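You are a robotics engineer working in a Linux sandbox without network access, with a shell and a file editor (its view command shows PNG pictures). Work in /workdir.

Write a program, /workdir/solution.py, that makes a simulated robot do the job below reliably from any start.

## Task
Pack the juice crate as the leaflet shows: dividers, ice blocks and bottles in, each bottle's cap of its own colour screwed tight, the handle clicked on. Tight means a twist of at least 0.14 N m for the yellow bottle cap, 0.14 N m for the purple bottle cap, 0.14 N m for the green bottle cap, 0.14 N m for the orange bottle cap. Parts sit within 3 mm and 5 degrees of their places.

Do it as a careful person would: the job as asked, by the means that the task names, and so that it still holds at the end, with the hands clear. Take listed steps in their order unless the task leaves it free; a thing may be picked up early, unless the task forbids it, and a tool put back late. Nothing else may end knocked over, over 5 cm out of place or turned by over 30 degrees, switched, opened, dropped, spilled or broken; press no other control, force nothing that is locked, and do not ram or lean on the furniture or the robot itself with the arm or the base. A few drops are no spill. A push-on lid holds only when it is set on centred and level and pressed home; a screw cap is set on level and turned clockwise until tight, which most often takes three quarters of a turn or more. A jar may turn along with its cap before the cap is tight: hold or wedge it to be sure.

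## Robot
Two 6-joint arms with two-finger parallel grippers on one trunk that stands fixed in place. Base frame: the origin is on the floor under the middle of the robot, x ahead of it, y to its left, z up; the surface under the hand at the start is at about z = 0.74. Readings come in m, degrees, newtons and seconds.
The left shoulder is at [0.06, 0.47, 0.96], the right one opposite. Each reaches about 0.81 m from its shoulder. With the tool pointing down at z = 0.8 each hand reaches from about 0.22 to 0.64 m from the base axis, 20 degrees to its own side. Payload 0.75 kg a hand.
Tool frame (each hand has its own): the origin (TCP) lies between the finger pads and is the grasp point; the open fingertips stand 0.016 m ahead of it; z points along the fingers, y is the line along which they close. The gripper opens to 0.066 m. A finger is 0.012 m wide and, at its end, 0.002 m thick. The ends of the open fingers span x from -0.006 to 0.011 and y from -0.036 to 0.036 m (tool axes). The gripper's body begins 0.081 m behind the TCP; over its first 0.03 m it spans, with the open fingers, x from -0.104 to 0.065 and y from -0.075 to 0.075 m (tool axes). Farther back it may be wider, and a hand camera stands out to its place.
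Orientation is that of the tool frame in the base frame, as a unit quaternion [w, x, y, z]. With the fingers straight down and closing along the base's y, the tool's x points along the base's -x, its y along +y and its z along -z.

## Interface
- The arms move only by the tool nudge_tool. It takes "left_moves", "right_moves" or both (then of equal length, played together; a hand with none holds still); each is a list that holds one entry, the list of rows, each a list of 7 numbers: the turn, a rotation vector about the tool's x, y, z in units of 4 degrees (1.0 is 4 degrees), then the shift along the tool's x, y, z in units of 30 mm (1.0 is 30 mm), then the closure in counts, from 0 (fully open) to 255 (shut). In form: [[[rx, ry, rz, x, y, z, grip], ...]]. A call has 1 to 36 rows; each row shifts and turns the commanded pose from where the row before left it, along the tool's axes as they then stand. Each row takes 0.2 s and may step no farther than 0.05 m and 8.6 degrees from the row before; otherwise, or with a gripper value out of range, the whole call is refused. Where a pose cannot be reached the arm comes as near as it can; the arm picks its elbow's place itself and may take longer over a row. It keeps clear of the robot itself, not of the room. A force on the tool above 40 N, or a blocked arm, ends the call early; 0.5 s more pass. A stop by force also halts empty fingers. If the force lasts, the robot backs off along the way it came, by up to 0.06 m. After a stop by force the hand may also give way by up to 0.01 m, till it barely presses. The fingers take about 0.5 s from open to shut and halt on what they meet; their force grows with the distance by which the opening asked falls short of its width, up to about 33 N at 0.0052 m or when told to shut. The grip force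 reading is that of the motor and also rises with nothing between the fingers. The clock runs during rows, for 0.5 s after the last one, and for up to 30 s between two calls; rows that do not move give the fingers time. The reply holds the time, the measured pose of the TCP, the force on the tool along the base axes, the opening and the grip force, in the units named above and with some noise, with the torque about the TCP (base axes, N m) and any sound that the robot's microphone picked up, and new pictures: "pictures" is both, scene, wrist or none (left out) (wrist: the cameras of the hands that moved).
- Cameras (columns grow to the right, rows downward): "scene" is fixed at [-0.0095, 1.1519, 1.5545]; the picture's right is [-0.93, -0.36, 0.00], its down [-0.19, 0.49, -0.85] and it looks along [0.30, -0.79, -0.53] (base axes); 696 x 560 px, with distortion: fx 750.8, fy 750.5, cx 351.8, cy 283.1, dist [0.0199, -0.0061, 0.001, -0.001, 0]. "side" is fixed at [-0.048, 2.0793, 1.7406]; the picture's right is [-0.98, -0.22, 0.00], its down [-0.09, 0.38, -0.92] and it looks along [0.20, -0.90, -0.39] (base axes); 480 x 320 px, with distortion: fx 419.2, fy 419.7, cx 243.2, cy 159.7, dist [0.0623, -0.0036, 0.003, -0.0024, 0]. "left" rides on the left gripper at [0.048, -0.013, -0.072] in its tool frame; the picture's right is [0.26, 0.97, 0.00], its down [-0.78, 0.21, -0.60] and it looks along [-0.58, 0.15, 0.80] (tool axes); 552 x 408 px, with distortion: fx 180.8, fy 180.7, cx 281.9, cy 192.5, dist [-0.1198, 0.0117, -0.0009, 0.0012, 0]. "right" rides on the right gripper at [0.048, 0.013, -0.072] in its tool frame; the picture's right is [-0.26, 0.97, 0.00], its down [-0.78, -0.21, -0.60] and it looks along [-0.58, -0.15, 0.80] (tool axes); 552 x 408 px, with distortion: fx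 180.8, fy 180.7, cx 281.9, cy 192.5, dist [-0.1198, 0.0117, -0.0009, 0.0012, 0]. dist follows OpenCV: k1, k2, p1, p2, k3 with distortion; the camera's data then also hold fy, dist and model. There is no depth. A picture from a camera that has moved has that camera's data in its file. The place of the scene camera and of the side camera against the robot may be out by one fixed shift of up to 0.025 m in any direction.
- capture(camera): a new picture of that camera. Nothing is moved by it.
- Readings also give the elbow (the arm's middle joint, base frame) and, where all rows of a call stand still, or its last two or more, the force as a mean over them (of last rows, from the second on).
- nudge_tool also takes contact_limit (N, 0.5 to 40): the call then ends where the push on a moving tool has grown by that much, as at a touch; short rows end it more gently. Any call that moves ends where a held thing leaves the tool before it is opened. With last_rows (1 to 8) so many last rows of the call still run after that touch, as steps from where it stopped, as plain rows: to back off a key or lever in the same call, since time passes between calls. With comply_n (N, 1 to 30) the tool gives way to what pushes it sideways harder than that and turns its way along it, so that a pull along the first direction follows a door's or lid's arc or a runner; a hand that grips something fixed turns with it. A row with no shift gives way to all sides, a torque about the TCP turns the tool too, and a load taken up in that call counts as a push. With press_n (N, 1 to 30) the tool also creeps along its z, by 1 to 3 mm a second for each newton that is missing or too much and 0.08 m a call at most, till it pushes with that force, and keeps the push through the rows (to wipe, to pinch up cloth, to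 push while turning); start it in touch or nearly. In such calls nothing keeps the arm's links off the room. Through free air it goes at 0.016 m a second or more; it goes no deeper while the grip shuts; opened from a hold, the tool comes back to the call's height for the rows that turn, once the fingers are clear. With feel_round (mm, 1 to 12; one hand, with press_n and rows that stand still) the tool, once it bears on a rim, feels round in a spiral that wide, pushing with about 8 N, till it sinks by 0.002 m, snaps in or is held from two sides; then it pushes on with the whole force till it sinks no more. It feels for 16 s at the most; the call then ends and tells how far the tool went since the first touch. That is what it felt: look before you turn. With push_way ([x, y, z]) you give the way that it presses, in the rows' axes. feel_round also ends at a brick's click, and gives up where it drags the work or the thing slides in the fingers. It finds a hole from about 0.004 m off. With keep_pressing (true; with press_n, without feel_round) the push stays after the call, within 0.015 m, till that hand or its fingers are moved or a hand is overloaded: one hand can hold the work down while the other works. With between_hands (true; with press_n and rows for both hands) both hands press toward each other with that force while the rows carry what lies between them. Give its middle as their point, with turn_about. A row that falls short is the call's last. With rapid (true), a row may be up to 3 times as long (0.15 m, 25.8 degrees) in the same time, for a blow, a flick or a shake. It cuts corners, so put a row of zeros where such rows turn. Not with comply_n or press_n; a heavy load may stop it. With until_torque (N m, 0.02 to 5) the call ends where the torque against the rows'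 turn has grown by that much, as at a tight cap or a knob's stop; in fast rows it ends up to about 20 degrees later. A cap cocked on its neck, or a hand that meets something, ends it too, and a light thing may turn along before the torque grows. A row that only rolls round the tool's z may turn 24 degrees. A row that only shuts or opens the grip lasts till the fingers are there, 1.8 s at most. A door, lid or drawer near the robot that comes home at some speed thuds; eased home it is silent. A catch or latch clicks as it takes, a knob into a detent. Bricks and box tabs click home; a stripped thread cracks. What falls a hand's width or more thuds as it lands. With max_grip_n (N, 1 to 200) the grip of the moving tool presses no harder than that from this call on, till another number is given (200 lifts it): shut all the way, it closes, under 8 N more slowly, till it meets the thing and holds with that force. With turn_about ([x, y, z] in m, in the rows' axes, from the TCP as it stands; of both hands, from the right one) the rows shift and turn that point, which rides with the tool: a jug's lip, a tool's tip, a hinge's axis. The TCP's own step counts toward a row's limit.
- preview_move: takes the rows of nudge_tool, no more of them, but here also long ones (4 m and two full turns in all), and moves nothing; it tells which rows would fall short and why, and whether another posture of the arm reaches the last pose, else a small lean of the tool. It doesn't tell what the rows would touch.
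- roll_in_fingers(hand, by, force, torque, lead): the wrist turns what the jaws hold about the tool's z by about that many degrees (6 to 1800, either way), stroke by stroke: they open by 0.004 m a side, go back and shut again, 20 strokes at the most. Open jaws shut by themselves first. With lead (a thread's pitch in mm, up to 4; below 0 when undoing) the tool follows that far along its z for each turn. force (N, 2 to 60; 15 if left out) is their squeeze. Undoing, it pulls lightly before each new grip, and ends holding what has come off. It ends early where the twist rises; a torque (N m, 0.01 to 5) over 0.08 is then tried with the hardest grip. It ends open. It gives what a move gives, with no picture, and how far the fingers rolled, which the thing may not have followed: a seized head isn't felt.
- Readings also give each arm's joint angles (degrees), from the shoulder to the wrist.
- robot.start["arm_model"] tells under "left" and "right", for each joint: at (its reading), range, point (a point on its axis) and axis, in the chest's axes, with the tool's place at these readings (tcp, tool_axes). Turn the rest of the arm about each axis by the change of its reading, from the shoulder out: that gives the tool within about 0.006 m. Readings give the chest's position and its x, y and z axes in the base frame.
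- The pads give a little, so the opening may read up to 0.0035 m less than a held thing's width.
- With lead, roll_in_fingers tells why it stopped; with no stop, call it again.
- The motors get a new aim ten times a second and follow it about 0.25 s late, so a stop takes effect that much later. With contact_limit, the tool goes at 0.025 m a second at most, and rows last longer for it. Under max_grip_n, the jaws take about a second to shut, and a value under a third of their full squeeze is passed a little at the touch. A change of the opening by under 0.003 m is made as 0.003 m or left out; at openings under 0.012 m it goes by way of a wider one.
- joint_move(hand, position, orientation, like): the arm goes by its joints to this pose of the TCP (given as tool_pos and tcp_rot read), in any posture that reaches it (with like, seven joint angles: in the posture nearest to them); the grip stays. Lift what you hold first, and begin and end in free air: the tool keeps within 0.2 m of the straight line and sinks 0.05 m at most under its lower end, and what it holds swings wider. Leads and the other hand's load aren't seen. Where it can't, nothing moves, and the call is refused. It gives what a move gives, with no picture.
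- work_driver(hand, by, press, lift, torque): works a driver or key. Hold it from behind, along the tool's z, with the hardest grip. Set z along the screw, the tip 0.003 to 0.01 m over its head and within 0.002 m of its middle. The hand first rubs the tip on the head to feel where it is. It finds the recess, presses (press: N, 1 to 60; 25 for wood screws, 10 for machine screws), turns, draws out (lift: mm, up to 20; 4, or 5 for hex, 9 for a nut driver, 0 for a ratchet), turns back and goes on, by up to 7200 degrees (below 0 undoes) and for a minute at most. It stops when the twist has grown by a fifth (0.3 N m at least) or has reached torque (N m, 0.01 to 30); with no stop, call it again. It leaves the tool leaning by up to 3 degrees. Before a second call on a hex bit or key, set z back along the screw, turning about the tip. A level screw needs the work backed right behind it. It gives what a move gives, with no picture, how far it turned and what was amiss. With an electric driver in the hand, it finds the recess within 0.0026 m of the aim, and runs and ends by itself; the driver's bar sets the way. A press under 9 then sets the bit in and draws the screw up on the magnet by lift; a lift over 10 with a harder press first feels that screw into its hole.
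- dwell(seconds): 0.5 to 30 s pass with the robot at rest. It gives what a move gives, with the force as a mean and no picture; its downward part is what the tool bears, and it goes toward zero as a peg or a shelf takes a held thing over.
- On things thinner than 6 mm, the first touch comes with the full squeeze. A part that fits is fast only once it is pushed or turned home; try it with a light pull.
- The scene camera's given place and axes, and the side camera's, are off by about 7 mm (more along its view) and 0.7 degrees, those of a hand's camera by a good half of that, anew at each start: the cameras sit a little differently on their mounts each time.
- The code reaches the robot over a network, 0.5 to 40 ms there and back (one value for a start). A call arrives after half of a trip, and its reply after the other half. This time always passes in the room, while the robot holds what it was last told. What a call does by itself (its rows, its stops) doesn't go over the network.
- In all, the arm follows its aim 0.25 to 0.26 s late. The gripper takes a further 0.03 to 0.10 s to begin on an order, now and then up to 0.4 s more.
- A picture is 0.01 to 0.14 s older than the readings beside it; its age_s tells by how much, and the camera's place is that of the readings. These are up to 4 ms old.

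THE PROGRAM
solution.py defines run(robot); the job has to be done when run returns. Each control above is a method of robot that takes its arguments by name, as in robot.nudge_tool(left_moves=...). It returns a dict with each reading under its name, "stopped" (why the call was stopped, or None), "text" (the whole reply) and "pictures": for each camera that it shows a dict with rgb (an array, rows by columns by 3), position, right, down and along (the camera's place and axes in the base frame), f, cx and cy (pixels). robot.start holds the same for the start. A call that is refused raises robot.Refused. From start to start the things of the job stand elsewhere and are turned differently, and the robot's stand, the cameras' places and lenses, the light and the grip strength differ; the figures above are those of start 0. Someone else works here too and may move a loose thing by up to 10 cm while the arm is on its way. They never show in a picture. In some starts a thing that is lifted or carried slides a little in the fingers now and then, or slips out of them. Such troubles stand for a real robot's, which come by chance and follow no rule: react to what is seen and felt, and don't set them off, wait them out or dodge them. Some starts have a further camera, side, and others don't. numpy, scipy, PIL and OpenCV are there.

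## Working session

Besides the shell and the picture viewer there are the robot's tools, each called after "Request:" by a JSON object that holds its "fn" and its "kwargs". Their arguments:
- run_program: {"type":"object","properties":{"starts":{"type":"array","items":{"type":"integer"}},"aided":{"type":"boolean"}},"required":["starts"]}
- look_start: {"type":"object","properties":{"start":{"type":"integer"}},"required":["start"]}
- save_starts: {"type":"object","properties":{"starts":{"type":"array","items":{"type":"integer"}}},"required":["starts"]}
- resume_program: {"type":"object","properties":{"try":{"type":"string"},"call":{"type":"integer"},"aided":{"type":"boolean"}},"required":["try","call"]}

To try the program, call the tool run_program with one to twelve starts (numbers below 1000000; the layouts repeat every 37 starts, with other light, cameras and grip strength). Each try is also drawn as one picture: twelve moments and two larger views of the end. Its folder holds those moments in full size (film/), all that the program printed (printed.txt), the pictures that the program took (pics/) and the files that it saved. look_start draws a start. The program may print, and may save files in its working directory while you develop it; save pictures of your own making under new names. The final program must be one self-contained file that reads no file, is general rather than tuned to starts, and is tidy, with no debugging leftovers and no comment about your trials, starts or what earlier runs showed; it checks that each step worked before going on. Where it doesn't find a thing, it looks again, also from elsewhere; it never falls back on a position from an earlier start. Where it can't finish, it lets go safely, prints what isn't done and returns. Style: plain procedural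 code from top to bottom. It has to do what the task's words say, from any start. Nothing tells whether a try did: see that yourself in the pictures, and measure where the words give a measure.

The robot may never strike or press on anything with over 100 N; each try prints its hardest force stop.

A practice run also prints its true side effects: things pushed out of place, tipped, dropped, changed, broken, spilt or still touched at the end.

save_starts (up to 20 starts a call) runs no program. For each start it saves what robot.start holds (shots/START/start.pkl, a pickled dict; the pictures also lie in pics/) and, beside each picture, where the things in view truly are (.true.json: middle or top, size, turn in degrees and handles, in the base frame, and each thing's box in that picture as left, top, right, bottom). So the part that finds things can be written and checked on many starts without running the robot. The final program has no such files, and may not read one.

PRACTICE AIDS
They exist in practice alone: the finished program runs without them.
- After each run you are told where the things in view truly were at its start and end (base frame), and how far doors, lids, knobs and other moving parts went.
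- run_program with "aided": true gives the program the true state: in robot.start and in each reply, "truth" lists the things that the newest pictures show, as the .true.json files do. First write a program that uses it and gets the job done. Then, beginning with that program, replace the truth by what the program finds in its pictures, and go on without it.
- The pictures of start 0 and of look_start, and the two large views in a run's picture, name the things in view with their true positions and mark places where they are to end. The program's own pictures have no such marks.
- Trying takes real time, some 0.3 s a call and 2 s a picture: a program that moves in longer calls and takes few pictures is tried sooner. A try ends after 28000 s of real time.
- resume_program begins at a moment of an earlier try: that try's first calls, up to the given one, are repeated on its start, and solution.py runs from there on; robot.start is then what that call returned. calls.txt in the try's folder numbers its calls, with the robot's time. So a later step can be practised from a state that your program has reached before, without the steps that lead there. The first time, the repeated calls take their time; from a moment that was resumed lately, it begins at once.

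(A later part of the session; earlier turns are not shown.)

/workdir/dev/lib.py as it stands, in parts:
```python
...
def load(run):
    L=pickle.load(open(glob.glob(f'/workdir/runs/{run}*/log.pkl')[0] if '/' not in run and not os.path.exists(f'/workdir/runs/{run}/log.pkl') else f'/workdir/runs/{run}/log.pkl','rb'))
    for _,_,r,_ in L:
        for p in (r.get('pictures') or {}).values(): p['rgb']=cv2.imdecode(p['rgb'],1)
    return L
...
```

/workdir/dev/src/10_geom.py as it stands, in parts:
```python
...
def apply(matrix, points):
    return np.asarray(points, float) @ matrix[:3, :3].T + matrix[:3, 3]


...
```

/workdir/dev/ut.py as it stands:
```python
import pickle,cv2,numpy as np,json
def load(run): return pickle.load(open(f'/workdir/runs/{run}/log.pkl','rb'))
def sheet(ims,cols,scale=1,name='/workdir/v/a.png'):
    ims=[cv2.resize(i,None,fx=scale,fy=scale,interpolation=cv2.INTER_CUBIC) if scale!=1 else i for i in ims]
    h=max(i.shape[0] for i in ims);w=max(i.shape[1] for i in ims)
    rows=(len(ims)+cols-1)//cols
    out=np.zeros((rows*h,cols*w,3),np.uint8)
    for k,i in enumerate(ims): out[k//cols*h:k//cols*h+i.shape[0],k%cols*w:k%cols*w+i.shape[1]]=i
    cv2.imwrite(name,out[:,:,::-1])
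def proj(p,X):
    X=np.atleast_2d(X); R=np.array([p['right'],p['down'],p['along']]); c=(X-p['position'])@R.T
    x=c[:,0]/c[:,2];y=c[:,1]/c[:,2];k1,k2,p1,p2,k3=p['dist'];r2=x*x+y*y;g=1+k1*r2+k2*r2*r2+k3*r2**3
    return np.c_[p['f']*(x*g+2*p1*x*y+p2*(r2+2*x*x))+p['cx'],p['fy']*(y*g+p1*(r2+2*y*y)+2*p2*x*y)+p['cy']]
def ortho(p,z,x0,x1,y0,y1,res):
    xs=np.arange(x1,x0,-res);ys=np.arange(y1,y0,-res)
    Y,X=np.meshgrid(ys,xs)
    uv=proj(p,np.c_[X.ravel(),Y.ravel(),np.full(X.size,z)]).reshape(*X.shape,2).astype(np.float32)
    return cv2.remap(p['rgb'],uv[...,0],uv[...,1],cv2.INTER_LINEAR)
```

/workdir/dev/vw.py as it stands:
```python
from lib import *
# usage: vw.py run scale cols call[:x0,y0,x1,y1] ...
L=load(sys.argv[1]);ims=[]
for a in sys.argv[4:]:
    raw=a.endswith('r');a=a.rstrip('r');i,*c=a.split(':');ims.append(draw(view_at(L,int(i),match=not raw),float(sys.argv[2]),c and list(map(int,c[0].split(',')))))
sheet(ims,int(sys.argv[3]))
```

```bash
cd /workdir/dev; cat src/25_things.py
```

```text
# ---------------------------------------------------------------- the parts and what is known of them

# For each kind: the turn after which it looks the same, its mass, and the upright blocks that the hands keep
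# clear of (x, y, half length, half width, corner radius and top, in millimetres).
KINDS = dict(
    crate=dict(period=180, mass=0.45, blocks=[(0, -59.6, 93, 5, 0, 66), (0, 59.6, 93, 5, 0, 66),
                                              (-88, 0, 5, 64, 0, 66), (88, 0, 5, 64, 0, 66),
                                              (-104, 0, 11, 14, 0, 80), (104, 0, 11, 14, 0, 80)]),
    rack=dict(period=360, mass=0.15, blocks=[(0, 0, 50, 62, 0, 22)]),
    short=dict(period=180, mass=0.02, blocks=[(0, 0, 58, 2.5, 0, 58)]),
    long=dict(period=180, mass=0.03, blocks=[(0, 0, 86.5, 2.5, 0, 58)]),
    ice=dict(period=90, mass=0.18, blocks=[(0, 0, 23.5, 23.5, 10, 97), (0, 0, 8, 8, 8, 104)]),
    bottle=dict(period=90, mass=0.22, blocks=[(0, 0, 24, 24, 9, 98), (0, 0, 16, 16, 16, 122)]),
    cap=dict(period=10, mass=0.005, blocks=[(0, 0, 20, 20, 20, 16)]),
    handle=dict(period=180, mass=0.08, blocks=[(0, 0, 116, 11, 0, 128)]))
JUICES = ('green', 'yellow', 'purple', 'orange')

# The leaflet's plan, in the crate's frame, and the heights of a cap over the foot of its bottle.
FLOOR, RIM = 0.008, 0.066
CELLS = dict(green=(-0.057, 0.0285), orange=(0.057, 0.0285), yellow=(-0.057, -0.0285), purple=(0.057, -0.0285))
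CAP_SET_ON, CAP_HOME = 0.1132, 0.1072

NEW_PLACE = spread((0, 0, 8), (25, 25, 0))
LOOSE = spread((0, 0, 2), (3, 3, 0))
RESTING = spread((0, 0, 0.15), (0.15, 0.15, 0))
STANDING = spread((2, 2, 6), (8, 8, 6))
NESTED = spread((1, 1, 2), (2.5, 2.5, 1.5))
IN_CELL = spread((0.4, 0.4, 2), (1.5, 1.5, 0.6))
TUMBLED = spread(6, 5)
IN_RACK = spread((1.5, 0.2, 0.4), (1.5, 0.4, 0.2))


def add_part(name, kind, solids):
    start = len(WORLD['covariance'])
    WORLD['covariance'] = block_diag(WORLD['covariance'], np.zeros((6, 6)))
    THINGS[name] = dict(KINDS[kind], name=name, kind=kind, shape=shape(solids), columns=slice(start, start + 6),
                        slopes=np.eye(6), parent=None, local=None, pose=None, wander=RESTING, lost=False,
                        seat=None, home=None, support=0, expected=0)
    return THINGS[name]


def add_parts():
    add_part('crate', 'crate', crate_solids())
    rack = add_part('rack', 'rack', rack_solids())
    for name, kind, offset, solids in (
            ('first short divider', 'short', -0.042, divider_solids((-58, -3.1, 3.1, 58), (0, 29))),
            ('second short divider', 'short', 0, divider_solids((-58, -3.1, 3.1, 58), (0, 29))),
            ('long divider', 'long', 0.042, divider_solids((-86.6, -31.6, -25.4, 25.4, 31.6, 86.6), (29, 58)))):
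        divider = add_part(name, kind, solids)
        divider.update(parent=rack, local=pose((0, offset, 0.006)), slot=pose((0, offset, 0.006)), wander=IN_RACK / 25)
        loosen(divider, IN_RACK)
    for name in ('first ice block', 'second ice block'):
        add_part(name, 'ice', ice_solids())
    for colour in JUICES:
        add_part(colour + ' bottle', 'bottle', bottle_solids(colour))
    add_part('handle', 'handle', handle_solids())
    for colour in JUICES:
        add_part(colour + ' cap', 'cap', [cylinder(19.6, (0, 15.7), colour, steps=8)])


def outline(thing):
    """Some hundred points on a thing, in its own frame."""
    points = thing['shape']['points']
    return points[np.unique(np.round(points / 0.012), axis=0, return_index=True)[1]]


def known():
    return [thing for thing in THINGS.values() if thing['pose'] is not None]


def lineage(node):
    """A thing or a hand, and all that it rides on."""
    return [node] + lineage(node['parent']) if node else []


def rides_on(thing, carrier):
    return any(node is carrier for node in lineage(thing))


def is_lost(thing):
    return thing['pose'] is None or any(node.get('lost') for node in lineage(thing))


def has_fallen(thing):
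    return thing['parent'] is None and tilt_of(thing['pose']) > 8


def located(node):
    if 'joints' in node:
        return node['pose']
    base = located(node['parent']) if node['parent'] else np.eye(4)
    return None if base is None or node['local'] is None else base @ node['local']


def refresh():
    for hand in HANDS.values():
        hand['pose'] = true_tool(hand, hand['joints'])
    for thing in THINGS.values():
        thing['pose'] = located(thing)


def loosen(thing, covariance):
    WORLD['covariance'][thing['columns'], thing['columns']] += covariance


def put(thing, where, parent, covariance, wander=RESTING):
    """Give a thing a new pose, on the table or riding on a parent."""
    thing.update(parent=parent, local=inverse(parent['pose']) @ where if parent else where, wander=wander, lost=False)
    WORLD['covariance'][thing['columns']] = 0
    WORLD['covariance'][:, thing['columns']] = 0
    loosen(thing, covariance)
    refresh()


def lose(thing):
    """Keep no more of a thing's pose than where to begin looking for it."""
    put(thing, upright(thing['pose']), None, NEW_PLACE)
    thing.update(lost=True, seat=None)


# ---------------------------------------------------------------- measuring

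def fit(view, things, scenery, nodes, prior):
    """Shift the nodes (hands and things), within their joint covariance, till the edges of the things match the
    picture. Gives the new covariance, and notes for each thing how much of its outline was found."""
    ends = np.cumsum([node['slopes'].shape[1] for node in nodes])
    columns = {id(node): slice(end - node['slopes'].shape[1], end) for node, end in zip(nodes, ends)}

    def rows_for(thing, points, slopes):
        rows = np.zeros((len(points), len(prior)))
        for sign, first in ((1, thing), (-1, view['hand'])):
            for node in lineage(first):
                if id(node) in columns:
                    rotation, origin = node['pose'][:3, :3], node['pose'][:3, 3]
                    levers = np.c_[np.cross(points - origin, slopes) @ rotation, slopes @ rotation]
                    rows[:, columns[id(node)]] += sign * levers @ node['slopes']
        return rows

    shown = []
    for thing in things:
        thing.update(support=0, expected=0, sharpness=0, filled=0)
        edges = visible_edges(view, thing, scenery)
        if edges:
            points = apply(thing['pose'], thing['shape']['points'][edges['index']])
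            rows = rows_for(thing, points, edges['across'] * view['f']
                            / np.linalg.norm(points - view['camera'][:3, 3], axis=1, keepdims=True))
            doubt = np.sqrt(np.mean(np.sum(rows @ prior * rows, 1)) + 1e-9)
            shown.append(dict(thing=thing, edges=edges, search=np.clip(3 * doubt, 3, 25)))
    moved, posterior, matches, rounds = np.zeros(len(prior)), prior, [], 2
    while shown and rounds:
        matches = [find_edges(view, item['thing'], item['edges'], item['search']) for item in shown]
        for scale in (0.6, 0.35, 0.25):
            system, pull = np.zeros_like(prior), np.zeros(len(prior))
            for match in matches:
                errors, points, slopes = edge_errors(view, match)
                rows = rows_for(match['thing'], points, slopes)
                weights = match['weight'] / (1 + (errors / scale / match['search']) ** 2) ** 2 * 3 / match['search']
                system += rows.T @ (rows * weights[:, None])
                pull -= rows.T @ (errors * weights)
            posterior = np.linalg.solve(np.eye(len(prior)) + prior @ system, prior)
            step = posterior @ (system @ moved + pull) - moved
            moved += step
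            for node in nodes:
                if 'joints' in node:
                    node['errors'] += step[columns[id(node)]]
                    node['pose'] = true_tool(node, node['joints'])
                elif node['local'] is not None:
                    node['local'] = node['local'] @ twisted(step[columns[id(node)]])
            for thing in things:
                thing['pose'] = located(thing)
            if view['hand']:
                view['camera'] = view['hand']['pose'] @ view['hand']['mount']
        rounds -= all(item['search'] == 3 for item in shown)
        for item in shown:
            if item['search'] > 3:
                item['edges'] = visible_edges(view, item['thing'], scenery) or item['edges']
            item['search'] = max(3, item['search'] * 0.6)
    for match in matches:
        errors = np.where(match['weight'] > 0, np.abs(edge_errors(view, match)[0]), 9)
        shares = match['counts'] / max(match['counts'].sum(), 1e-6)
        match['thing'].update(expected=match['counts'].sum(), support=shares @ (errors < 1.2),
                              sharpness=shares @ ramp(errors, 1.2, 0), filled=shares @ match['filled'])
    note_matches(view, matches)
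    return (posterior + posterior.T) / 2


def stand_in(model, where):
    return dict(shape=model, local=where, pose=where, parent=None, slopes=np.eye(6))


def told_camera(picture):
    axes = Rotation.from_matrix(np.c_[picture['right'], picture['down'], picture['along']])
    return pose(picture['position'], axes.as_matrix())


def find_tint(picture):
    """The colour cast of a camera, from the grey of the table."""
    view = develop(picture, np.ones(3), told_camera(picture))
    plan = GRID[40:95, 70:250].reshape(-1, 2)
    pixels, shown = project(view, np.c_[plan, np.full(len(plan), TABLE)])
    colours = sample(cv2.blur(view['rgb'], (5, 5)), pixels[None, shown & (pixels[:, 1] < 130)])[0] + 1
    shares = colours / colours.mean(1, keepdims=True)
    tint = np.median(shares, 0)
    for share in (70, 50, 40):
        distances = np.linalg.norm(shares - tint, axis=1)
        tint = np.median(shares[distances <= np.percentile(distances, share)], 0)
    return tint


def find_mount(hand, reply):
    """Where a camera really sits on its hand, from the outline of the fingers, and how well that outline fits."""
    picture = reply['pictures'][hand['name']]
    told = inverse(read_tool(hand, reply)) @ told_camera(picture)
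    view = develop(picture, hand['tint'], told)
    fingers = stand_in(shape(finger_solids(hand['width']), 0.0012), np.eye(4))
    edges = visible_edges(view, fingers, [fingers])
    points, across = fingers['shape']['points'][edges['index']], edges['across'] * 0.0012
    shifts = np.stack(np.meshgrid(*[np.arange(-10, 10.1, 2) * 1e-3] * 3), -1).reshape(-1, 1, 3)
    light = np.log(cv2.GaussianBlur(view['hsv'][2], (0, 0), 1.5) + 20)
    sides = []
    for side in (-across, across):
        pixels, inside = project(view, (points + side + shifts).reshape(-1, 3))
        shades = sample(light, pixels.reshape(len(shifts), -1, 2))
        sides.append(np.where(inside.reshape(shades.shape), shades, np.nan))
    best = np.nan_to_num(np.clip(sides[1] - sides[0], -0.5, 0.5)).mean(1).argmax()
    fingers = stand_in(fingers['shape'], pose(shifts[best, 0]))
    for _ in range(2):
        fit(view, [fingers], [fingers], [fingers], respread(spread(0.8, 1.5), inverse(told)))
    return inverse(fingers['pose']) @ told, fingers['support']


def view_of(hand, reply):
    view = develop(reply['pictures'][hand['name']], hand['tint'], hand['pose'] @ hand['mount'])
    view['free'] = ~silhouette(view, [stand_in(shape(finger_solids(hand['width'])), hand['pose'])], 3)
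    view['free'][312:] = False
    for other in HANDS.values():
        if other is not hand:
            view['free'] &= ~silhouette(view, [stand_in(shape(hand_solids(other['width'])), other['pose'])], 4)
    view.update(hand=hand, joints=hand['joints'])
    return view


def measure(view):
    """Bring the hand and all known things into line with a picture."""
    for hand in HANDS.values():
        hand['slopes'] = error_slopes(hand)
    for thing in known():
        loosen(thing, thing['wander'])
    things = [thing for thing in known() if not is_lost(thing)]
    WORLD['covariance'] = fit(view, things, things, [*HANDS.values(), *THINGS.values()], WORLD['covariance'])
    refresh()


def seen(thing):
    """Whether the last picture showed a thing where it is thought to be."""
    return thing['expected'] > 6 and thing['support'] > 0.5


def missed(thing):
    """Whether the last picture should have shown a thing, and did not."""
    return thing['expected'] > 12 and thing['support'] < 0.3 and thing['filled'] < 0.45


# ---------------------------------------------------------------- finding things

CELL = 0.005
GRID = np.stack(np.meshgrid(np.arange(0.12, 0.82, CELL), np.arange(-0.8, 0.75, CELL), indexing='ij'), -1)


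def assembly(thing):
    """The shape of a thing with all that rides on it."""
    solids = []
    for part in THINGS.values():
        if rides_on(part, thing):
            frame = np.eye(4)
            for node in lineage(part)[:-len(lineage(thing))]:
                frame = node['local'] @ frame
            solids += [placed(solid, frame) for solid in part['shape']['solids']]
    return shape(solids)


def colour_plan(views, frees, colour, height):
    """A plan of the table at a height: above zero where the pictures show the colour, below where they do not."""
    points = np.c_[GRID.reshape(-1, 2), np.full(GRID.size // 2, TABLE + height)]
    total, count = np.zeros((2, *GRID.shape[:2]), np.float32)
    for view, free in zip(views, frees):
        pixels, shown = in_sight(view, points, free)
        shown = (shown & (np.linalg.norm(points - view['camera'][:3, 3], axis=1) < 0.6)).reshape(total.shape)
        total += (sample(colour_map(view, colour), pixels.reshape(GRID.shape)) - 0.3) * shown
        count += shown
    return cv2.GaussianBlur(total / np.maximum(count, 1), (0, 0), 0.6)


def likely_places(model, period, views, others, near):
    """The few poses on the table at which the colours of a model agree best with the pictures."""
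    frees = [view['free'] & ~silhouette(view, others, 2) for view in views]
    fine = np.arange(-0.1375, 0.138, CELL / 2)
    section = np.stack(np.meshgrid(fine, fine, indexing='ij'), -1)
    yaws = np.arange(-period / 2, period / 2, 10) + (0 if near is None else yaw_of(near))
    scores, total = np.zeros((len(yaws), *GRID.shape[:2]), np.float32), 0
    for height in np.array([0.12, 0.42, 0.68, 0.92]) * model['points'][:, 2].max():
        for colour in sorted({solid['colour'] for solid in model['solids']} & set(COLOURS)):
            inside = np.zeros(section.shape[:2], np.uint8)
            for solid in model['solids']:
                if solid['colour'] == colour:
                    sides = section @ solid['normals'][:, :2].T + height * solid['normals'][:, 2]
                    inside[np.all(sides < solid['offsets'], -1)] = 1
            if not inside.any():
                continue
            hull = cv2.fillConvexPoly(0 * inside, cv2.convexHull(cv2.findNonZero(inside)), 1)
            around = cv2.dilate(hull, np.ones((15, 15))) - cv2.dilate(hull, np.ones((5, 5)))
            stencil = (inside / inside.sum() - 0.5 * around / around.sum()).astype(np.float32)
            plan = colour_plan(views, frees, colour, height)
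            for i, yaw in enumerate(yaws):
                spin = cv2.getRotationMatrix2D(((len(fine) - 1) / 2,) * 2, float(yaw), 1)
                turned = cv2.warpAffine(stencil, spin, stencil.shape)
                scores[i] += cv2.filter2D(plan, -1, 4 * cv2.blur(turned, (2, 2))[1::2, 1::2])
            total += 1
    best, places = scores.max(0) / total, []
    if near is not None and len(views) == 1:
        best[np.linalg.norm(GRID - near[:2, 3], axis=-1) > 0.2] = 0
    while best.max() > 0.17 and len(places) < 4:
        cell = np.unravel_index(best.argmax(), best.shape)
        places.append(standing(*GRID[cell], yaws[scores[(slice(None), *cell)].argmax()]))
        best[np.linalg.norm(GRID - GRID[cell], axis=-1) < 0.03] = 0
    return places


def second_opinion(thing, view, starts, prior):
    """Fit a thing on its own, from several poses, and give the fit that is sharpest."""
    others = [other for other in known() if other is not thing and not is_lost(other)]
    trials = [stand_in(thing['shape'], start) for start in starts]
    for trial in trials:
        fit(dict(view, hand=None), [trial], others + [trial], [trial], prior)
    return max(trials, key=lambda trial: trial['sharpness'])


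def coloured_body(thing):
    """Points on the solids that have a thing's main colour."""
    solids = thing['shape']['solids']
    return outline(dict(shape=shape([solid for solid in solids if solid['colour'] == solids[0]['colour']])))


def upended(thing):
    """The change of pose that puts a thing's foot where the top of its coloured body was."""
    return pose((0, 0, coloured_body(thing)[:, 2].max()), turn(ACROSS, 180))


def shows_hollow(cap, view):
    """Whether a picture looks into a cap where its top should be: it is dark within the rim."""
    rings = np.array([[turn(UP, angle) @ (radius, 0, 0.0157) for angle in range(0, 360, 10)]
                      for radius in (0.011, 0.018)])
    within, rim = (sample(view['hsv'][2], project(view, apply(cap['pose'], ring))[0][None]) for ring in rings)
    facing = unit(view['camera'][:3, 3] - cap['pose'][:3, 3]) @ cap['pose'][:3, 2]
    note('hollow', np.median(within / (rim + 1)), facing)
    return seen(cap) and facing > 0.4 and np.median(within / (rim + 1)) < 0.78


def recheck_turn(thing, view):
    """A thing with round corners may fit fairly well at a wrong yaw, and a fallen one the wrong way round."""
    if thing['kind'] == 'cap':
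        if thing['parent'] is None and shows_hollow(thing, view):
            put(thing, thing['pose'] @ upended(thing), None, TUMBLED / 9)
        return
    yaws = (0, -18, 18, -36, 36) if thing['period'] == 90 else (0,)
    ends = [np.eye(4), upended(thing)] if tilt_of(thing['pose']) > 45 else [np.eye(4)]
    starts = [thing['pose'] @ end @ standing(0, 0, yaw, 0) for end in ends for yaw in yaws]
    if len(starts) > 1:
        prior = spread((0.3, 0.3, 8), (2, 2, 0.5)) + has_fallen(thing) * TUMBLED / 4
        best = second_opinion(thing, view, starts, prior)
        if apart(best['pose'], thing['pose'])[1] > 3:
            note('turn rechecked', thing['name'], apart(best['pose'], thing['pose'])[1])
            put(thing, best['pose'], thing['parent'], TUMBLED / 9 if has_fallen(thing) else LOOSE)
            measure(view)


def colour_space(thing, views, others, points):
    """How well the pictures agree that the colour of a thing is at each of the points."""
    colour = thing['shape']['solids'][0]['colour']
    alike = [other for other in others if other['shape']['solids'][0]['colour'] == colour]
    total = np.zeros(len(points))
    for view in views:
        share = cv2.GaussianBlur(colour_map(view, colour), (0, 0), 1)
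        votes = np.where(silhouette(view, others, 1), share, share - 2 * (1 - share)) * ~silhouette(view, alike, 1)
        pixels, shown = in_sight(view, points)
        columns, rows = np.round(pixels[shown]).astype(int).T
        total[shown] += votes[rows, columns]
    return total


def tumbled_places(thing, views, others):
    """Poses of any kind, near where a thing was lost, at which it fills the space that shows its colour.
    They are bred from random poses, half of which lie flat."""
    size = np.array([100, 100, 40])
    corner = np.r_[thing['pose'][:2, 3] - size[:2] * CELL / 2, TABLE - 2 * CELL]
    cells = corner + np.indices(size).reshape(3, -1).T * CELL
    space = np.where(cells[:, 2] < TABLE - 0.001, -len(views), colour_space(thing, views, others, cells))
    body, random, count = coloured_body(thing)[::2], np.random.default_rng(0), 12000
    middle = (body.max(0) + body.min(0)) / 2
    body = 0.95 * (body - middle)
    angles = random.uniform(0, 360, (count, 3))
    angles[::2, 1:] = 90, 0
    poses = np.tile(np.eye(4), (count, 1, 1))
    poses[:, :3, :3] = Rotation.from_euler('ZXZ', angles, degrees=True).as_matrix()
    poses[:, :3, 3] = (cells[random.choice(np.argsort(space)[-600:], count)]
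                       - np.einsum('nij,nj->ni', poses[:, :3, :3], random.choice(body, count)))
    for scale in 0.75 ** np.arange(10):
        steps = (carried(poses, body) - corner) / CELL
        scores = map_coordinates(space.reshape(size), steps.T, order=1, cval=-len(views)).mean(0)
        poses = np.tile(poses[np.argsort(-scores)[:100]], (30, 1, 1))
        turns = Rotation.from_rotvec(random.normal(0, 0.2 * scale, (2900, 3))).as_matrix()
        poses[100:, :3, :3] = turns @ poses[100:, :3, :3]
        poses[100:, :3, 3] += random.normal(0, 0.01 * scale, (2900, 3))
    return [poses[0] @ pose(-middle) @ end @ standing(0, 0, yaw, 0) for end in (np.eye(4), upended(thing))
            for yaw in ((0, 30, 60) if thing['period'] == 90 else (0,))]


def seats_for(thing):
    """The poses in the crate's frame where a thing may go."""
    if thing['kind'] == 'short':
        places, yaws = [(-0.0285, 0, FLOOR), (0.0285, 0, FLOOR)], (90, 270)
    elif thing['kind'] == 'ice':
        places, yaws = [(0, -0.0285, FLOOR), (0, 0.0285, FLOOR)], (0, 90, 180, 270)
    elif thing['kind'] == 'bottle':
        places, yaws = [(*CELLS[thing['name'].split()[0]], FLOOR)], (0, 90, 180, 270)
    else:
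        places, yaws = [(0, 0, RIM if thing['kind'] == 'handle' else FLOOR)], (0, 180)
    taken = [other['seat'][:3, 3] for other in known()
             if other is not thing and other['kind'] == thing['kind'] and other['seat'] is not None]
    return [pose(place, turn(UP, yaw)) for place in places for yaw in yaws
            if all(np.linalg.norm(other - place) > 0.02 for other in taken)]


def nests(thing, others):
    """The free seats that a thing may have fallen into: its pose there, what it rides on, and a covariance."""
    crate, places = THINGS['crate'], []
    if thing['kind'] in ('ice', 'bottle'):
        places = [(crate, pose((x, y, FLOOR))) for x in (-0.057, 0, 0.057) for y in (-0.0285, 0.0285)]
    elif thing['kind'] == 'cap':
        places = [(THINGS[thing['name'].replace('cap', 'bottle')], pose((0, 0, CAP_SET_ON)))]
    elif thing['kind'] in ('short', 'long', 'handle'):
        places = [(crate, seat) for seat in seats_for(thing)[::2]]
    if 'slot' in thing:
        places.append((THINGS['rack'], thing['slot']))
    return [(base['pose'] @ local, base, NESTED) for base, local in places if not is_lost(base)
            and all(other is base or apart(other['pose'], base['pose'] @ local)[0] > 0.02 for other in others)]


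def trial_fits(model, place, prior, views, others, count, share):
    """Fits of a model, from a pose, to each of so many of the nearest pictures that show a share of it."""
    trials = []
    for view in sorted(views, key=lambda view: np.linalg.norm(view['camera'][:3, 3] - place[:3, 3])):
        if len(trials) < count and in_sight(view, apply(place, model['points']))[1].mean() > share:
            trial = stand_in(model, place)
            fit(dict(view, hand=None), [trial], others + [trial], [trial], prior)
            if trial['expected'] > 6:
                trials.append(trial)
    return trials


def detect(thing, views):
    """Give a thing the pose that the pictures bear out best, if there is one. It takes several pictures to find
    a thing that has toppled, and a full view and a very good fit to rule that out in one."""
    model, near, needed = assembly(thing), thing['pose'], min(len(views), 2)
    others = [other for other in known() if not rides_on(other, thing) and not is_lost(other)]
    places = [(place, None, STANDING) for place in likely_places(model, thing['period'], views, others, near)]
    may_topple = near is not None and thing['kind'] not in ('crate', 'rack')
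    if may_topple:
        places += nests(thing, others)
    if may_topple and needed > 1:
        places += [(place, None, TUMBLED) for place in tumbled_places(thing, views, others)]
    best, (best_worth, share) = None, (0.75, 0.9) if may_topple and needed == 1 else (0.55, 0.6)
    for place, base, prior in places:
        trials = trial_fits(model, place, prior, views, others, 2 * needed, share)
        good = [trial for trial in trials if trial['support'] > 0.55 and tilt_of(inverse(place) @ trial['pose']) < 12
                and abs(trial['pose'][2, 3] - place[2, 3]) < 0.03]
        if len(good) >= needed:
            worth = np.mean([trial['support'] for trial in trials]) + 0.05 * len(good) + 0.1 * bool(base)
            where = good[0]['pose']
            if worth > best_worth:
                on_table = tilt_of(place) < 8 and abs(place[2, 3] - TABLE) < 0.01 and not base
                best = (upright(where), None, NEW_PLACE) if on_table else (place if base else where, base, prior)
                best_worth = worth
    if best:
        put(thing, *best)
        note('found', thing['name'], thing['pose'][:3, 3] * 1e3, best[1] and best[1]['name'], best_worth, tilt_of(thing['pose']), 'was', near is not None and near[:2, 3] * 1e3)
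    return bool(best)
```

```bash
cd /workdir/dev; python vw.py 031_start28 1.0 3 104:100,0,480,320 118:100,0,480,320 122:100,0,480,320 134:100,0,480,320 149:100,0,480,320 150:100,0,480,320 2>&1 | tail -3; python - <<'E'
from lib import *
L=load('031_start28')
for i in range(100,len(L)):
    n,kw,r,st=L[i]
    print(i,n,r.get('stopped'),list((r.get('pictures') or {})),np.round(np.array(r['left_tool_pos'])*1e3) if 'left_tool_pos' in r else '',np.round(r.get('left_force',0)),r.get('left_width')) if i>145 else None
E
```

```text
146 nudge_tool None ['right'] [ 290.  419. 1030.] [ 2. -0.  0.] 0.0655
147 nudge_tool None ['right'] [ 290.  419. 1029.] [ 2. -0.  1.] 0.0655
148 nudge_tool None [] [ 289.  419. 1029.] [ 1.  0. -0.] 0.0655
149 nudge_tool None ['left'] [437. 286. 829.] [0. 0. 4.] 0.0652
150 nudge_tool None ['left'] [443. 290. 825.] [-2.  2.  5.] 0.0651
151 nudge_tool None [] [439. 287. 820.] [-3.  1.  1.] 0.0655
152 nudge_tool None [] [442. 286. 824.] [ 1. -1. -1.] 0.0655
153 nudge_tool None [] [445. 285. 791.] [-1. -0.  2.] 0.0655
154 nudge_tool None [] [444. 285. 784.] [-1.  2. 10.] 0.0643
155 nudge_tool None [] [444. 286. 784.] [ 1.  0. 12.] 0.0642
156 nudge_tool None [] [444. 286. 783.] [ 4.  1. 15.] 0.0638
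157 nudge_tool None [] [444. 286. 783.] [ 3. -1. 16.] 0.0639
158 nudge_tool stopped in row 1 (left hand): the force on the tool passed its limit at 45 N (the readings are from after the stop); the commanded pose is now the measured one [] [442. 290. 790.] [-0.  0. -2.] 0.0
159 nudge_tool None [] [443. 289. 792.] [ 0.  0. -2.] 0.0648
160 nudge_tool None [] [447. 288. 849.] [ 4. -1. -2.] 0.0648
161 nudge_tool None [] [448. 290. 904.] [ 0. -0. -1.] 0.0648
162 nudge_tool None [] [ 290.  421. 1039.] [2. 1. 0.] 0.0648
163 nudge_tool None [] [ 289.  422. 1039.] [2. 0. 0.] 0.0648
164 end None []  0 None
```

View /workdir/v/a.png

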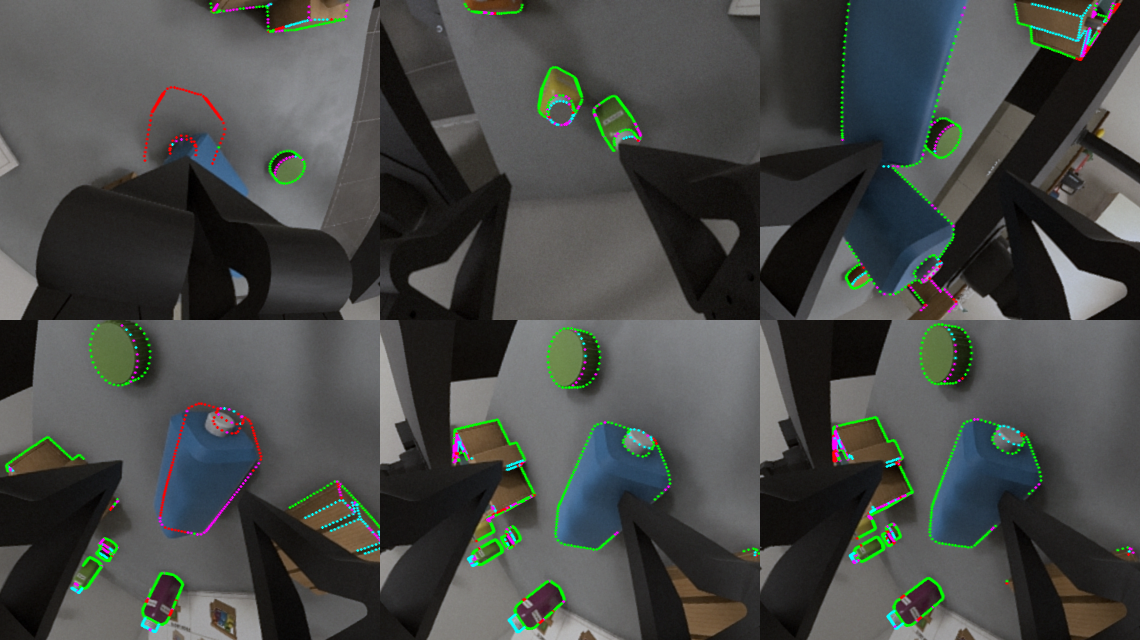

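```bash
cd /workdir/dev; cat src/10_geom.py; python - <<'E'
from lib import *
L=load('031_start28')
for i in (118,119,120,121,122,123,133,134,147,149,150,154):
    st=L[i+1][3];P=st['things']['first ice block']['pose']
    print(i,apply(P,(0,0,0.05))*1e3,'z',P[:3,2],'x',P[:3,0],'y',P[:3,1])
H=L[155][3]['hands']['left']['pose'];print(H)
E
```

```text
"""Packs the juice crate: dividers, ice blocks, bottles, caps and handle.

The hand cameras find every part by its colour and measure it by fitting a model to its edges. The same
fits calibrate the arms as they go. Lengths are in metres and angles in degrees; a pose is a 4 x 4 matrix.
"""
from itertools import product

import cv2
import numpy as np
from scipy.linalg import block_diag
from scipy.ndimage import map_coordinates
from scipy.spatial.transform import Rotation

TABLE = 0.74
AHEAD, ACROSS, UP = np.eye(3)

HANDS = {}      # by name: what is known of each arm
THINGS = {}     # by name: what is known of each part
WORLD = {}      # the robot, the table, and the covariance of all estimates


class Trouble(Exception):
    """A step has not worked."""


# ---------------------------------------------------------------- poses

def pose(position=(0, 0, 0), rotation=None):
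    matrix = np.eye(4)
    matrix[:3, 3] = position
    if rotation is not None:
        matrix[:3, :3] = rotation
    return matrix


def turn(axis, degrees):
    return cv2.Rodrigues(np.asarray(axis, float) * np.radians(degrees))[0]


def rotvec(rotation):
    return Rotation.from_matrix(rotation).as_rotvec()


def standing(x, y, yaw, z=TABLE):
    return pose((x, y, z), turn(UP, yaw))


def pointing(heading, tilt):
    """The turn of a tool that points down, but for a tilt toward the heading."""
    return turn(UP, heading) @ turn(ACROSS, 180 - tilt)


def raised(poses, height):
    return pose((0, 0, height)) @ poses


def inverse(matrix):
    return np.linalg.inv(matrix)


def apply(matrix, points):
    return np.asarray(points, float) @ matrix[:3, :3].T + matrix[:3, 3]


def carried(poses, points):
    """Points as they lie at each of many poses."""
    return points @ np.swapaxes(poses[..., :3, :3], -1, -2) + poses[..., None, :3, 3]


def twisted(twist):
    """The pose for a turn (radians) and a shift, given as six numbers."""
    return pose(twist[3:], cv2.Rodrigues(np.array(twist[:3], float))[0])


def twist_of(matrix):
    return np.concatenate([rotvec(matrix[:3, :3]), matrix[:3, 3]])


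def apart(first, second):
    """The distance and the angle between two poses."""
    twist = twist_of(inverse(first) @ second)
    return np.linalg.norm(twist[3:]), np.degrees(np.linalg.norm(twist[:3]))


def yaw_of(matrix):
    return np.degrees(np.arctan2(matrix[1, 0], matrix[0, 0]))


def tilt_of(matrix):
    return np.degrees(np.arccos(np.clip(matrix[2, 2], -1, 1)))


def upright(matrix, z=TABLE):
    return standing(*matrix[:2, 3], yaw_of(matrix), z)


def wrap(angle, period=360.0):
    return (angle + period / 2) % period - period / 2


def unit(vectors):
    return vectors / np.maximum(np.linalg.norm(vectors, axis=-1, keepdims=True), 1e-12)


def ramp(values, low, high):
    return np.clip((values - low) / (high - low), 0, 1)


def spread(degrees, millimetres):
    """The covariance of a pose, from the standard deviations of its turn and its shift."""
    return np.diag(np.concatenate([np.radians(np.ones(3) * degrees), np.ones(3) * millimetres * 1e-3]) ** 2)


def respread(covariance, frame):
    """The covariance of a pose, told for a frame that rides on it."""
    rotation = frame[:3, :3].T
    carry = np.block([[rotation, np.zeros((3, 3))], [rotation @ np.cross(np.eye(3), frame[:3, 3]).T, rotation]])
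    return carry @ covariance @ carry.T

118 [451.73 255.46 776.32] z [-0.44  0.89  0.08] x [0.72 0.29 0.63] y [ 0.54  0.34 -0.77]
119 [451.73 255.46 776.32] z [-0.44  0.89  0.08] x [0.72 0.29 0.63] y [ 0.54  0.34 -0.77]
120 [451.22 257.56 772.11] z [-0.42  0.91  0.06] x [0.68 0.27 0.69] y [ 0.6   0.33 -0.72]
121 [451.22 257.56 772.11] z [-0.42  0.91  0.06] x [0.68 0.27 0.69] y [ 0.6   0.33 -0.72]
122 [454.31 259.65 766.43] z [-0.42  0.91  0.02] x [ 0.85  0.4  -0.35] y [-0.33 -0.13 -0.94]
123 [454.31 259.65 766.43] z [-0.42  0.91  0.02] x [ 0.85  0.4  -0.35] y [-0.33 -0.13 -0.94]
133 [453.51 259.91 765.3 ] z [-0.42  0.91  0.02] x [ 0.86  0.4  -0.32] y [-0.3  -0.12 -0.95]
134 [453.56 259.92 765.29] z [-0.42  0.91  0.02] x [ 0.86  0.4  -0.32] y [-0.3  -0.12 -0.95]
147 [452.34 254.5  774.05] z [-0.44  0.9   0.01] x [-0.62 -0.3  -0.72] y [-0.65 -0.32  0.69]
149 [452.05 255.93 768.41] z [-0.43  0.9   0.  ] x [-0.64 -0.3  -0.7 ] y [-0.64 -0.3   0.71]
150 [453.16 256.29 768.65] z [-0.43  0.9   0.  ] x [-0.67 -0.31 -0.67] y [-0.61 -0.29  0.74]
154 [453.16 256.29 768.65] z [-0.43  0.9   0.  ] x [-0.67 -0.31 -0.67] y [-0.61 -0.29  0.74]
[[-0.63  0.61 -0.48  0.45]
 [ 0.74  0.28 -0.61  0.29]
 [-0.23 -0.74 -0.63  0.78]
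 [ 0.    0.    0.    1.  ]]
```

```bash
cd /workdir/dev; cat src/15_shapes.py | sed -n 40,127p; cat test_fall.py; cat mock.py
```

```text
def square(profile, colour):
    return loft([ring(half, half, radius, z) for half, radius, z in profile], colour)


def placed(solid, frame):
    """A solid moved to a frame."""
    normals, edges = solid['normals'] @ frame[:3, :3].T, solid['edges'] @ frame[:3, :3].T
    edges[:, :2] += frame[:3, 3]
    return dict(solid, normals=normals, offsets=solid['offsets'] + normals @ frame[:3, 3], edges=edges,
                centre=apply(frame, solid['centre']))


def shape(solids, spacing=0.003):
    """Solids, with points all along their edges."""
    edges = np.concatenate([solid['edges'] for solid in solids])
    owners = np.concatenate([np.full(len(solid['edges']), i) for i, solid in enumerate(solids)])
    lengths = np.linalg.norm(edges[:, 1] - edges[:, 0], axis=1)
    counts = np.maximum(1, np.round(lengths / spacing)).astype(int)
    share = np.concatenate([(np.arange(n) + 0.5) / n for n in counts])[:, None]
    start, end, first, second = np.repeat(edges, counts, 0).transpose(1, 0, 2)
    return dict(solids=solids, points=start + share * (end - start), tangents=unit(end - start), first=first,
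                second=second, lengths=np.repeat(lengths / counts, counts), owners=np.repeat(owners, counts))


def crate_solids():
    solids = [box((-87.2, 87.2), (-58.6, 58.6), (0, 8), 'wood')]
    for side in (-1, 1):
        liner = (side * 54.6, side * 58.6)
        solids += [box((-93.2, 93.2), (side * 58.6, side * 64.6), (0, 66), 'wood'),
                   box((side * 87.2, side * 93.2), (-58.6, 58.6), (0, 66), 'wood'),
                   box((side * 93.2, side * 115.3), (-13.8, 13.8), (0, 66), 'wood'),
                   cylinder(4, (66, 80), 'steel', (side * 104, 0), 2),
                   box((-25.5, 25.5), liner, (8, 66), 'wood')]
        for end in (-1, 1):
            solids += [box((end * 31.5, end * 87.2), liner, (8, 66), 'wood'),
                       box((side * 83.2, side * 87.2), (end * 3, end * 54.6), (8, 66), 'wood')]
    return solids


def divider_solids(cuts, slot):
    """A board with slots between every other pair of cuts; slot is the range of heights left standing there."""
    return [box(cuts[i:i + 2], (-2.55, 2.55), slot if i % 2 else (0, 58), 'teal') for i in range(len(cuts) - 1)]


def rack_solids():
    ridges = [box((-50, 50), (side * near, side * far), (6, 21.5), 'wood')
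              for side in (-1, 1) for near, far in ((3.5, 38.5), (45.5, 62.3))]
    return [box((-50, 50), (-62.3, 62.3), (0, 6), 'wood')] + ridges


def ice_solids():
    return [square(((22, 8.5, 0), (23.5, 10, 2), (23.5, 10, 92.6), (18.7, 5.2, 97.2)), 'blue'),
            cylinder(8.1, (97.2, 103.3), 'white', steps=4)]


def bottle_solids(colour):
    body = ((21.8, 9.3, 0), (24, 9.7, 3), (24, 9.7, 90.2), (22.7, 10, 95.9), (20.3, 11.8, 101.3), (16.2, 16.1, 104.4))
    neck = ((16.1, 104.4), (16.1, 119.3), (15, 121.8))
    return [square(body, colour), loft([ring(radius, radius, radius, z, steps=6) for radius, z in neck], 'white')]


def handle_solids():
    solids = [box((-115, 115), (-10.8, 10.8), (110.2, 128), 'wood')]
    for side in (-104, 104):
        solids += [cylinder(9.8, (16, 110.2), 'wood', (side, 0)), cylinder(12, (0, 16), 'steel', (side, 0))]
    return solids


def finger_solids(width):
    """Both fingers in the tool's frame."""
    solids = []
    for side in (-1, 1):
        def section(xs, ys, z):
            return rectangle(xs, side * (np.array(ys) + width * 500), z)
        knuckle = section((-20.65, 18.33), (5.32, 25.35), -36)
        bulge = cylinder(10.11, sorted(-side * (np.array([7.92, 26.92]) + width * 500)), 'dark', (16.79, -49.34), 5)
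        solids += [loft([knuckle, section((-1.54, 8.18), (0, 1.94), 16.04)], 'dark'),
                   loft([section((-27.32, 18.33), (7.31, 25.35), -54.58), knuckle], 'dark'),
                   loft([section((-19.25, 18.57), (7.92, 27.44), z) for z in (-69.57, -54.58)], 'dark'),
                   placed(bulge, pose(rotation=turn(AHEAD, 90)))]
    return solids



def hand_solids(width):
    return finger_solids(width) + [box((-110, 68), (-78, 78), (-240, -67), 'dark')]

def topple(thing):
    plan = best_plan(thing, *free_spots(thing))
    for _ in range(3):
        if not plan['blockers']: break
        set_aside(plan['blockers'][0], [zone(thing['pose']), zone(plan['target'])]); plan = best_plan(thing, *free_spots(thing))
    hand = plan['hand']; take(hand, thing, plan['hold'])
    spots, costs = free_spots(thing); rng = np.random.default_rng(int(WORLD['robot'].start['t'] + thing['pose'][0, 3] * 1e5))
    best = None
    for spot, c in zip(spots, costs):
        for k in range(12):
            a = rng.uniform(0, 6.28); axis = AHEAD * rng.choice([-1, 1]) if thing['kind'] in ('handle', 'short', 'long') else (np.cos(a), np.sin(a), 0)
            target = raised(spot @ standing(0, 0, rng.uniform(0, 360), 0) @ pose(rotation=turn(axis, 22 if thing['kind'] == 'handle' else 38)), 0.022)
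            tool = tool_for(thing, target); P = apply(tool, hand_points(OPENING))[None]
            lying = apply(target, [(0, 0, .06), (0, 0, .14), (0, 0, .2)]); lying[:, 2] = TABLE + .02
            cost = c + effort(hand, tool) + crowding(P, obstacles())[0][0] + crowding(lying[None], obstacles())[0][0] + (99 if inland(lying) < .02 else 0) + 2 * rng.random()
            if best is None or cost < best[0]: best = cost, tool
    travel(hand, best[1]); hand.update(held=None, load=0); set_grip(hand, OPENING); lose(thing)
    move(hand, line(hand['pose'], hand['pose'] @ pose((0, 0, -0.06)), 0.012)); rise(hand, 0.04); note('TOPPLED', thing['name'])

def stand_up(thing):
    search(thing); note('FALLEN', thing['name'], tilt_of(thing['pose']))
    for _ in range(3):
        if has_fallen(thing): set_aside(thing)
    note('STOOD', thing['name'], thing['support'], tilt_of(thing['pose']))

def run(robot):
    set_up(robot); survey()
    for name in ('first ice block', 'yellow bottle', 'handle'):
        WORLD['failures'] = []
        try: topple(THINGS[name])
        except Trouble as t: note('TROUBLE in topple', t); free_hands()
        checkpoint(str(len(WORLD['robot'].log) - 1))
        for attempt in range(5):
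            try: free_hands(); stand_up(THINGS[name]); break
            except Trouble as t: note('TROUBLE', t)
    withdraw()
from lib import *
import lib
G=vars(lib);N=dict(rows=0,gap=[],log=[])
def follow_(hand,tools,picture=False,pause=0,**o):
    tools=np.array(tools);J=arm_joints(hand,tools)
    if np.any((J<LOWEST-8)|(J>HIGHEST+8)): N['log'].append('LIMIT %s'%J[np.any((J<LOWEST-8)|(J>HIGHEST+8),1)][0])
    hand['joints']=J[-1];N['rows']+=len(tools);refresh();return dict(stopped=None)
def set_grip_(hand,opening,picture=False):
    hand['opening']=opening;hand['width']=opening or N['w']
def observe_(hand,reply=None,subject=None):
    for t in known(): t.update(support=1,expected=50,filled=1)
_grip=grip
def grip_(hand,thing,hold): N['w']=hold['width'];return _grip(hand,thing,hold)
_route=route
def route_(hand,goal):
    T=_route(hand,goal);p=hand_points(hand['opening'] or hand['width'])
    if hand['held']: p=np.vstack([p,apply(hand['held']['local'],outline(hand['held']))])
    g,n=min((gap_to(t,carried(np.array(T),p)).min(),t['name']) for t in obstacles())
    if g<0.007: N['log'].append('GAP %.0f %s %s'%(g*1e3,n,hand['held'] and hand['held']['name']))
    return T
def note_(*a):
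    if a[0] in N.get('show',()): N['log'].append(' '.join('%.3g'%x if isinstance(x,(float,np.floating)) else str(x) for x in a))
G.update(follow=follow_,set_grip=set_grip_,observe=observe_,grip=grip_,route=route_,note=note_,recheck_turn=lambda *a:0)

def lower_(hand,base,seat,*a): hand['held']['kind'] in ('handle','bottle') and post_watch(hand,raised(base['pose']@seat,FITS[hand['held']['kind']][0]*1e-3+.006));move(hand,line(hand['pose'],tool_for(hand['held'],base['pose']@seat)));WORLD['snapped']=True
def roll_(hand,**o):
    for t in known():
        if t['kind']=='cap' and t['parent']: t['local']=pose((0,0,CAP_HOME))
    return {'fingers rolled':30,'strokes':5,'stopped':'torque'}
G.update(lower_in=lower_,roll=roll_,survey=lambda:0)
G.update(checkpoint=lambda n:0,nudge=lambda *a,**k:0)
_ft=from_truth
def from_truth(k):
    _ft(k)
    for h in HANDS.values(): h['mount']=pose((0.048,-0.013*h['side'],-0.072))
G.update(draw_back=lambda hand,thing: rise(hand,HOVER,True))
import traceback;G['traceback']=traceback
```

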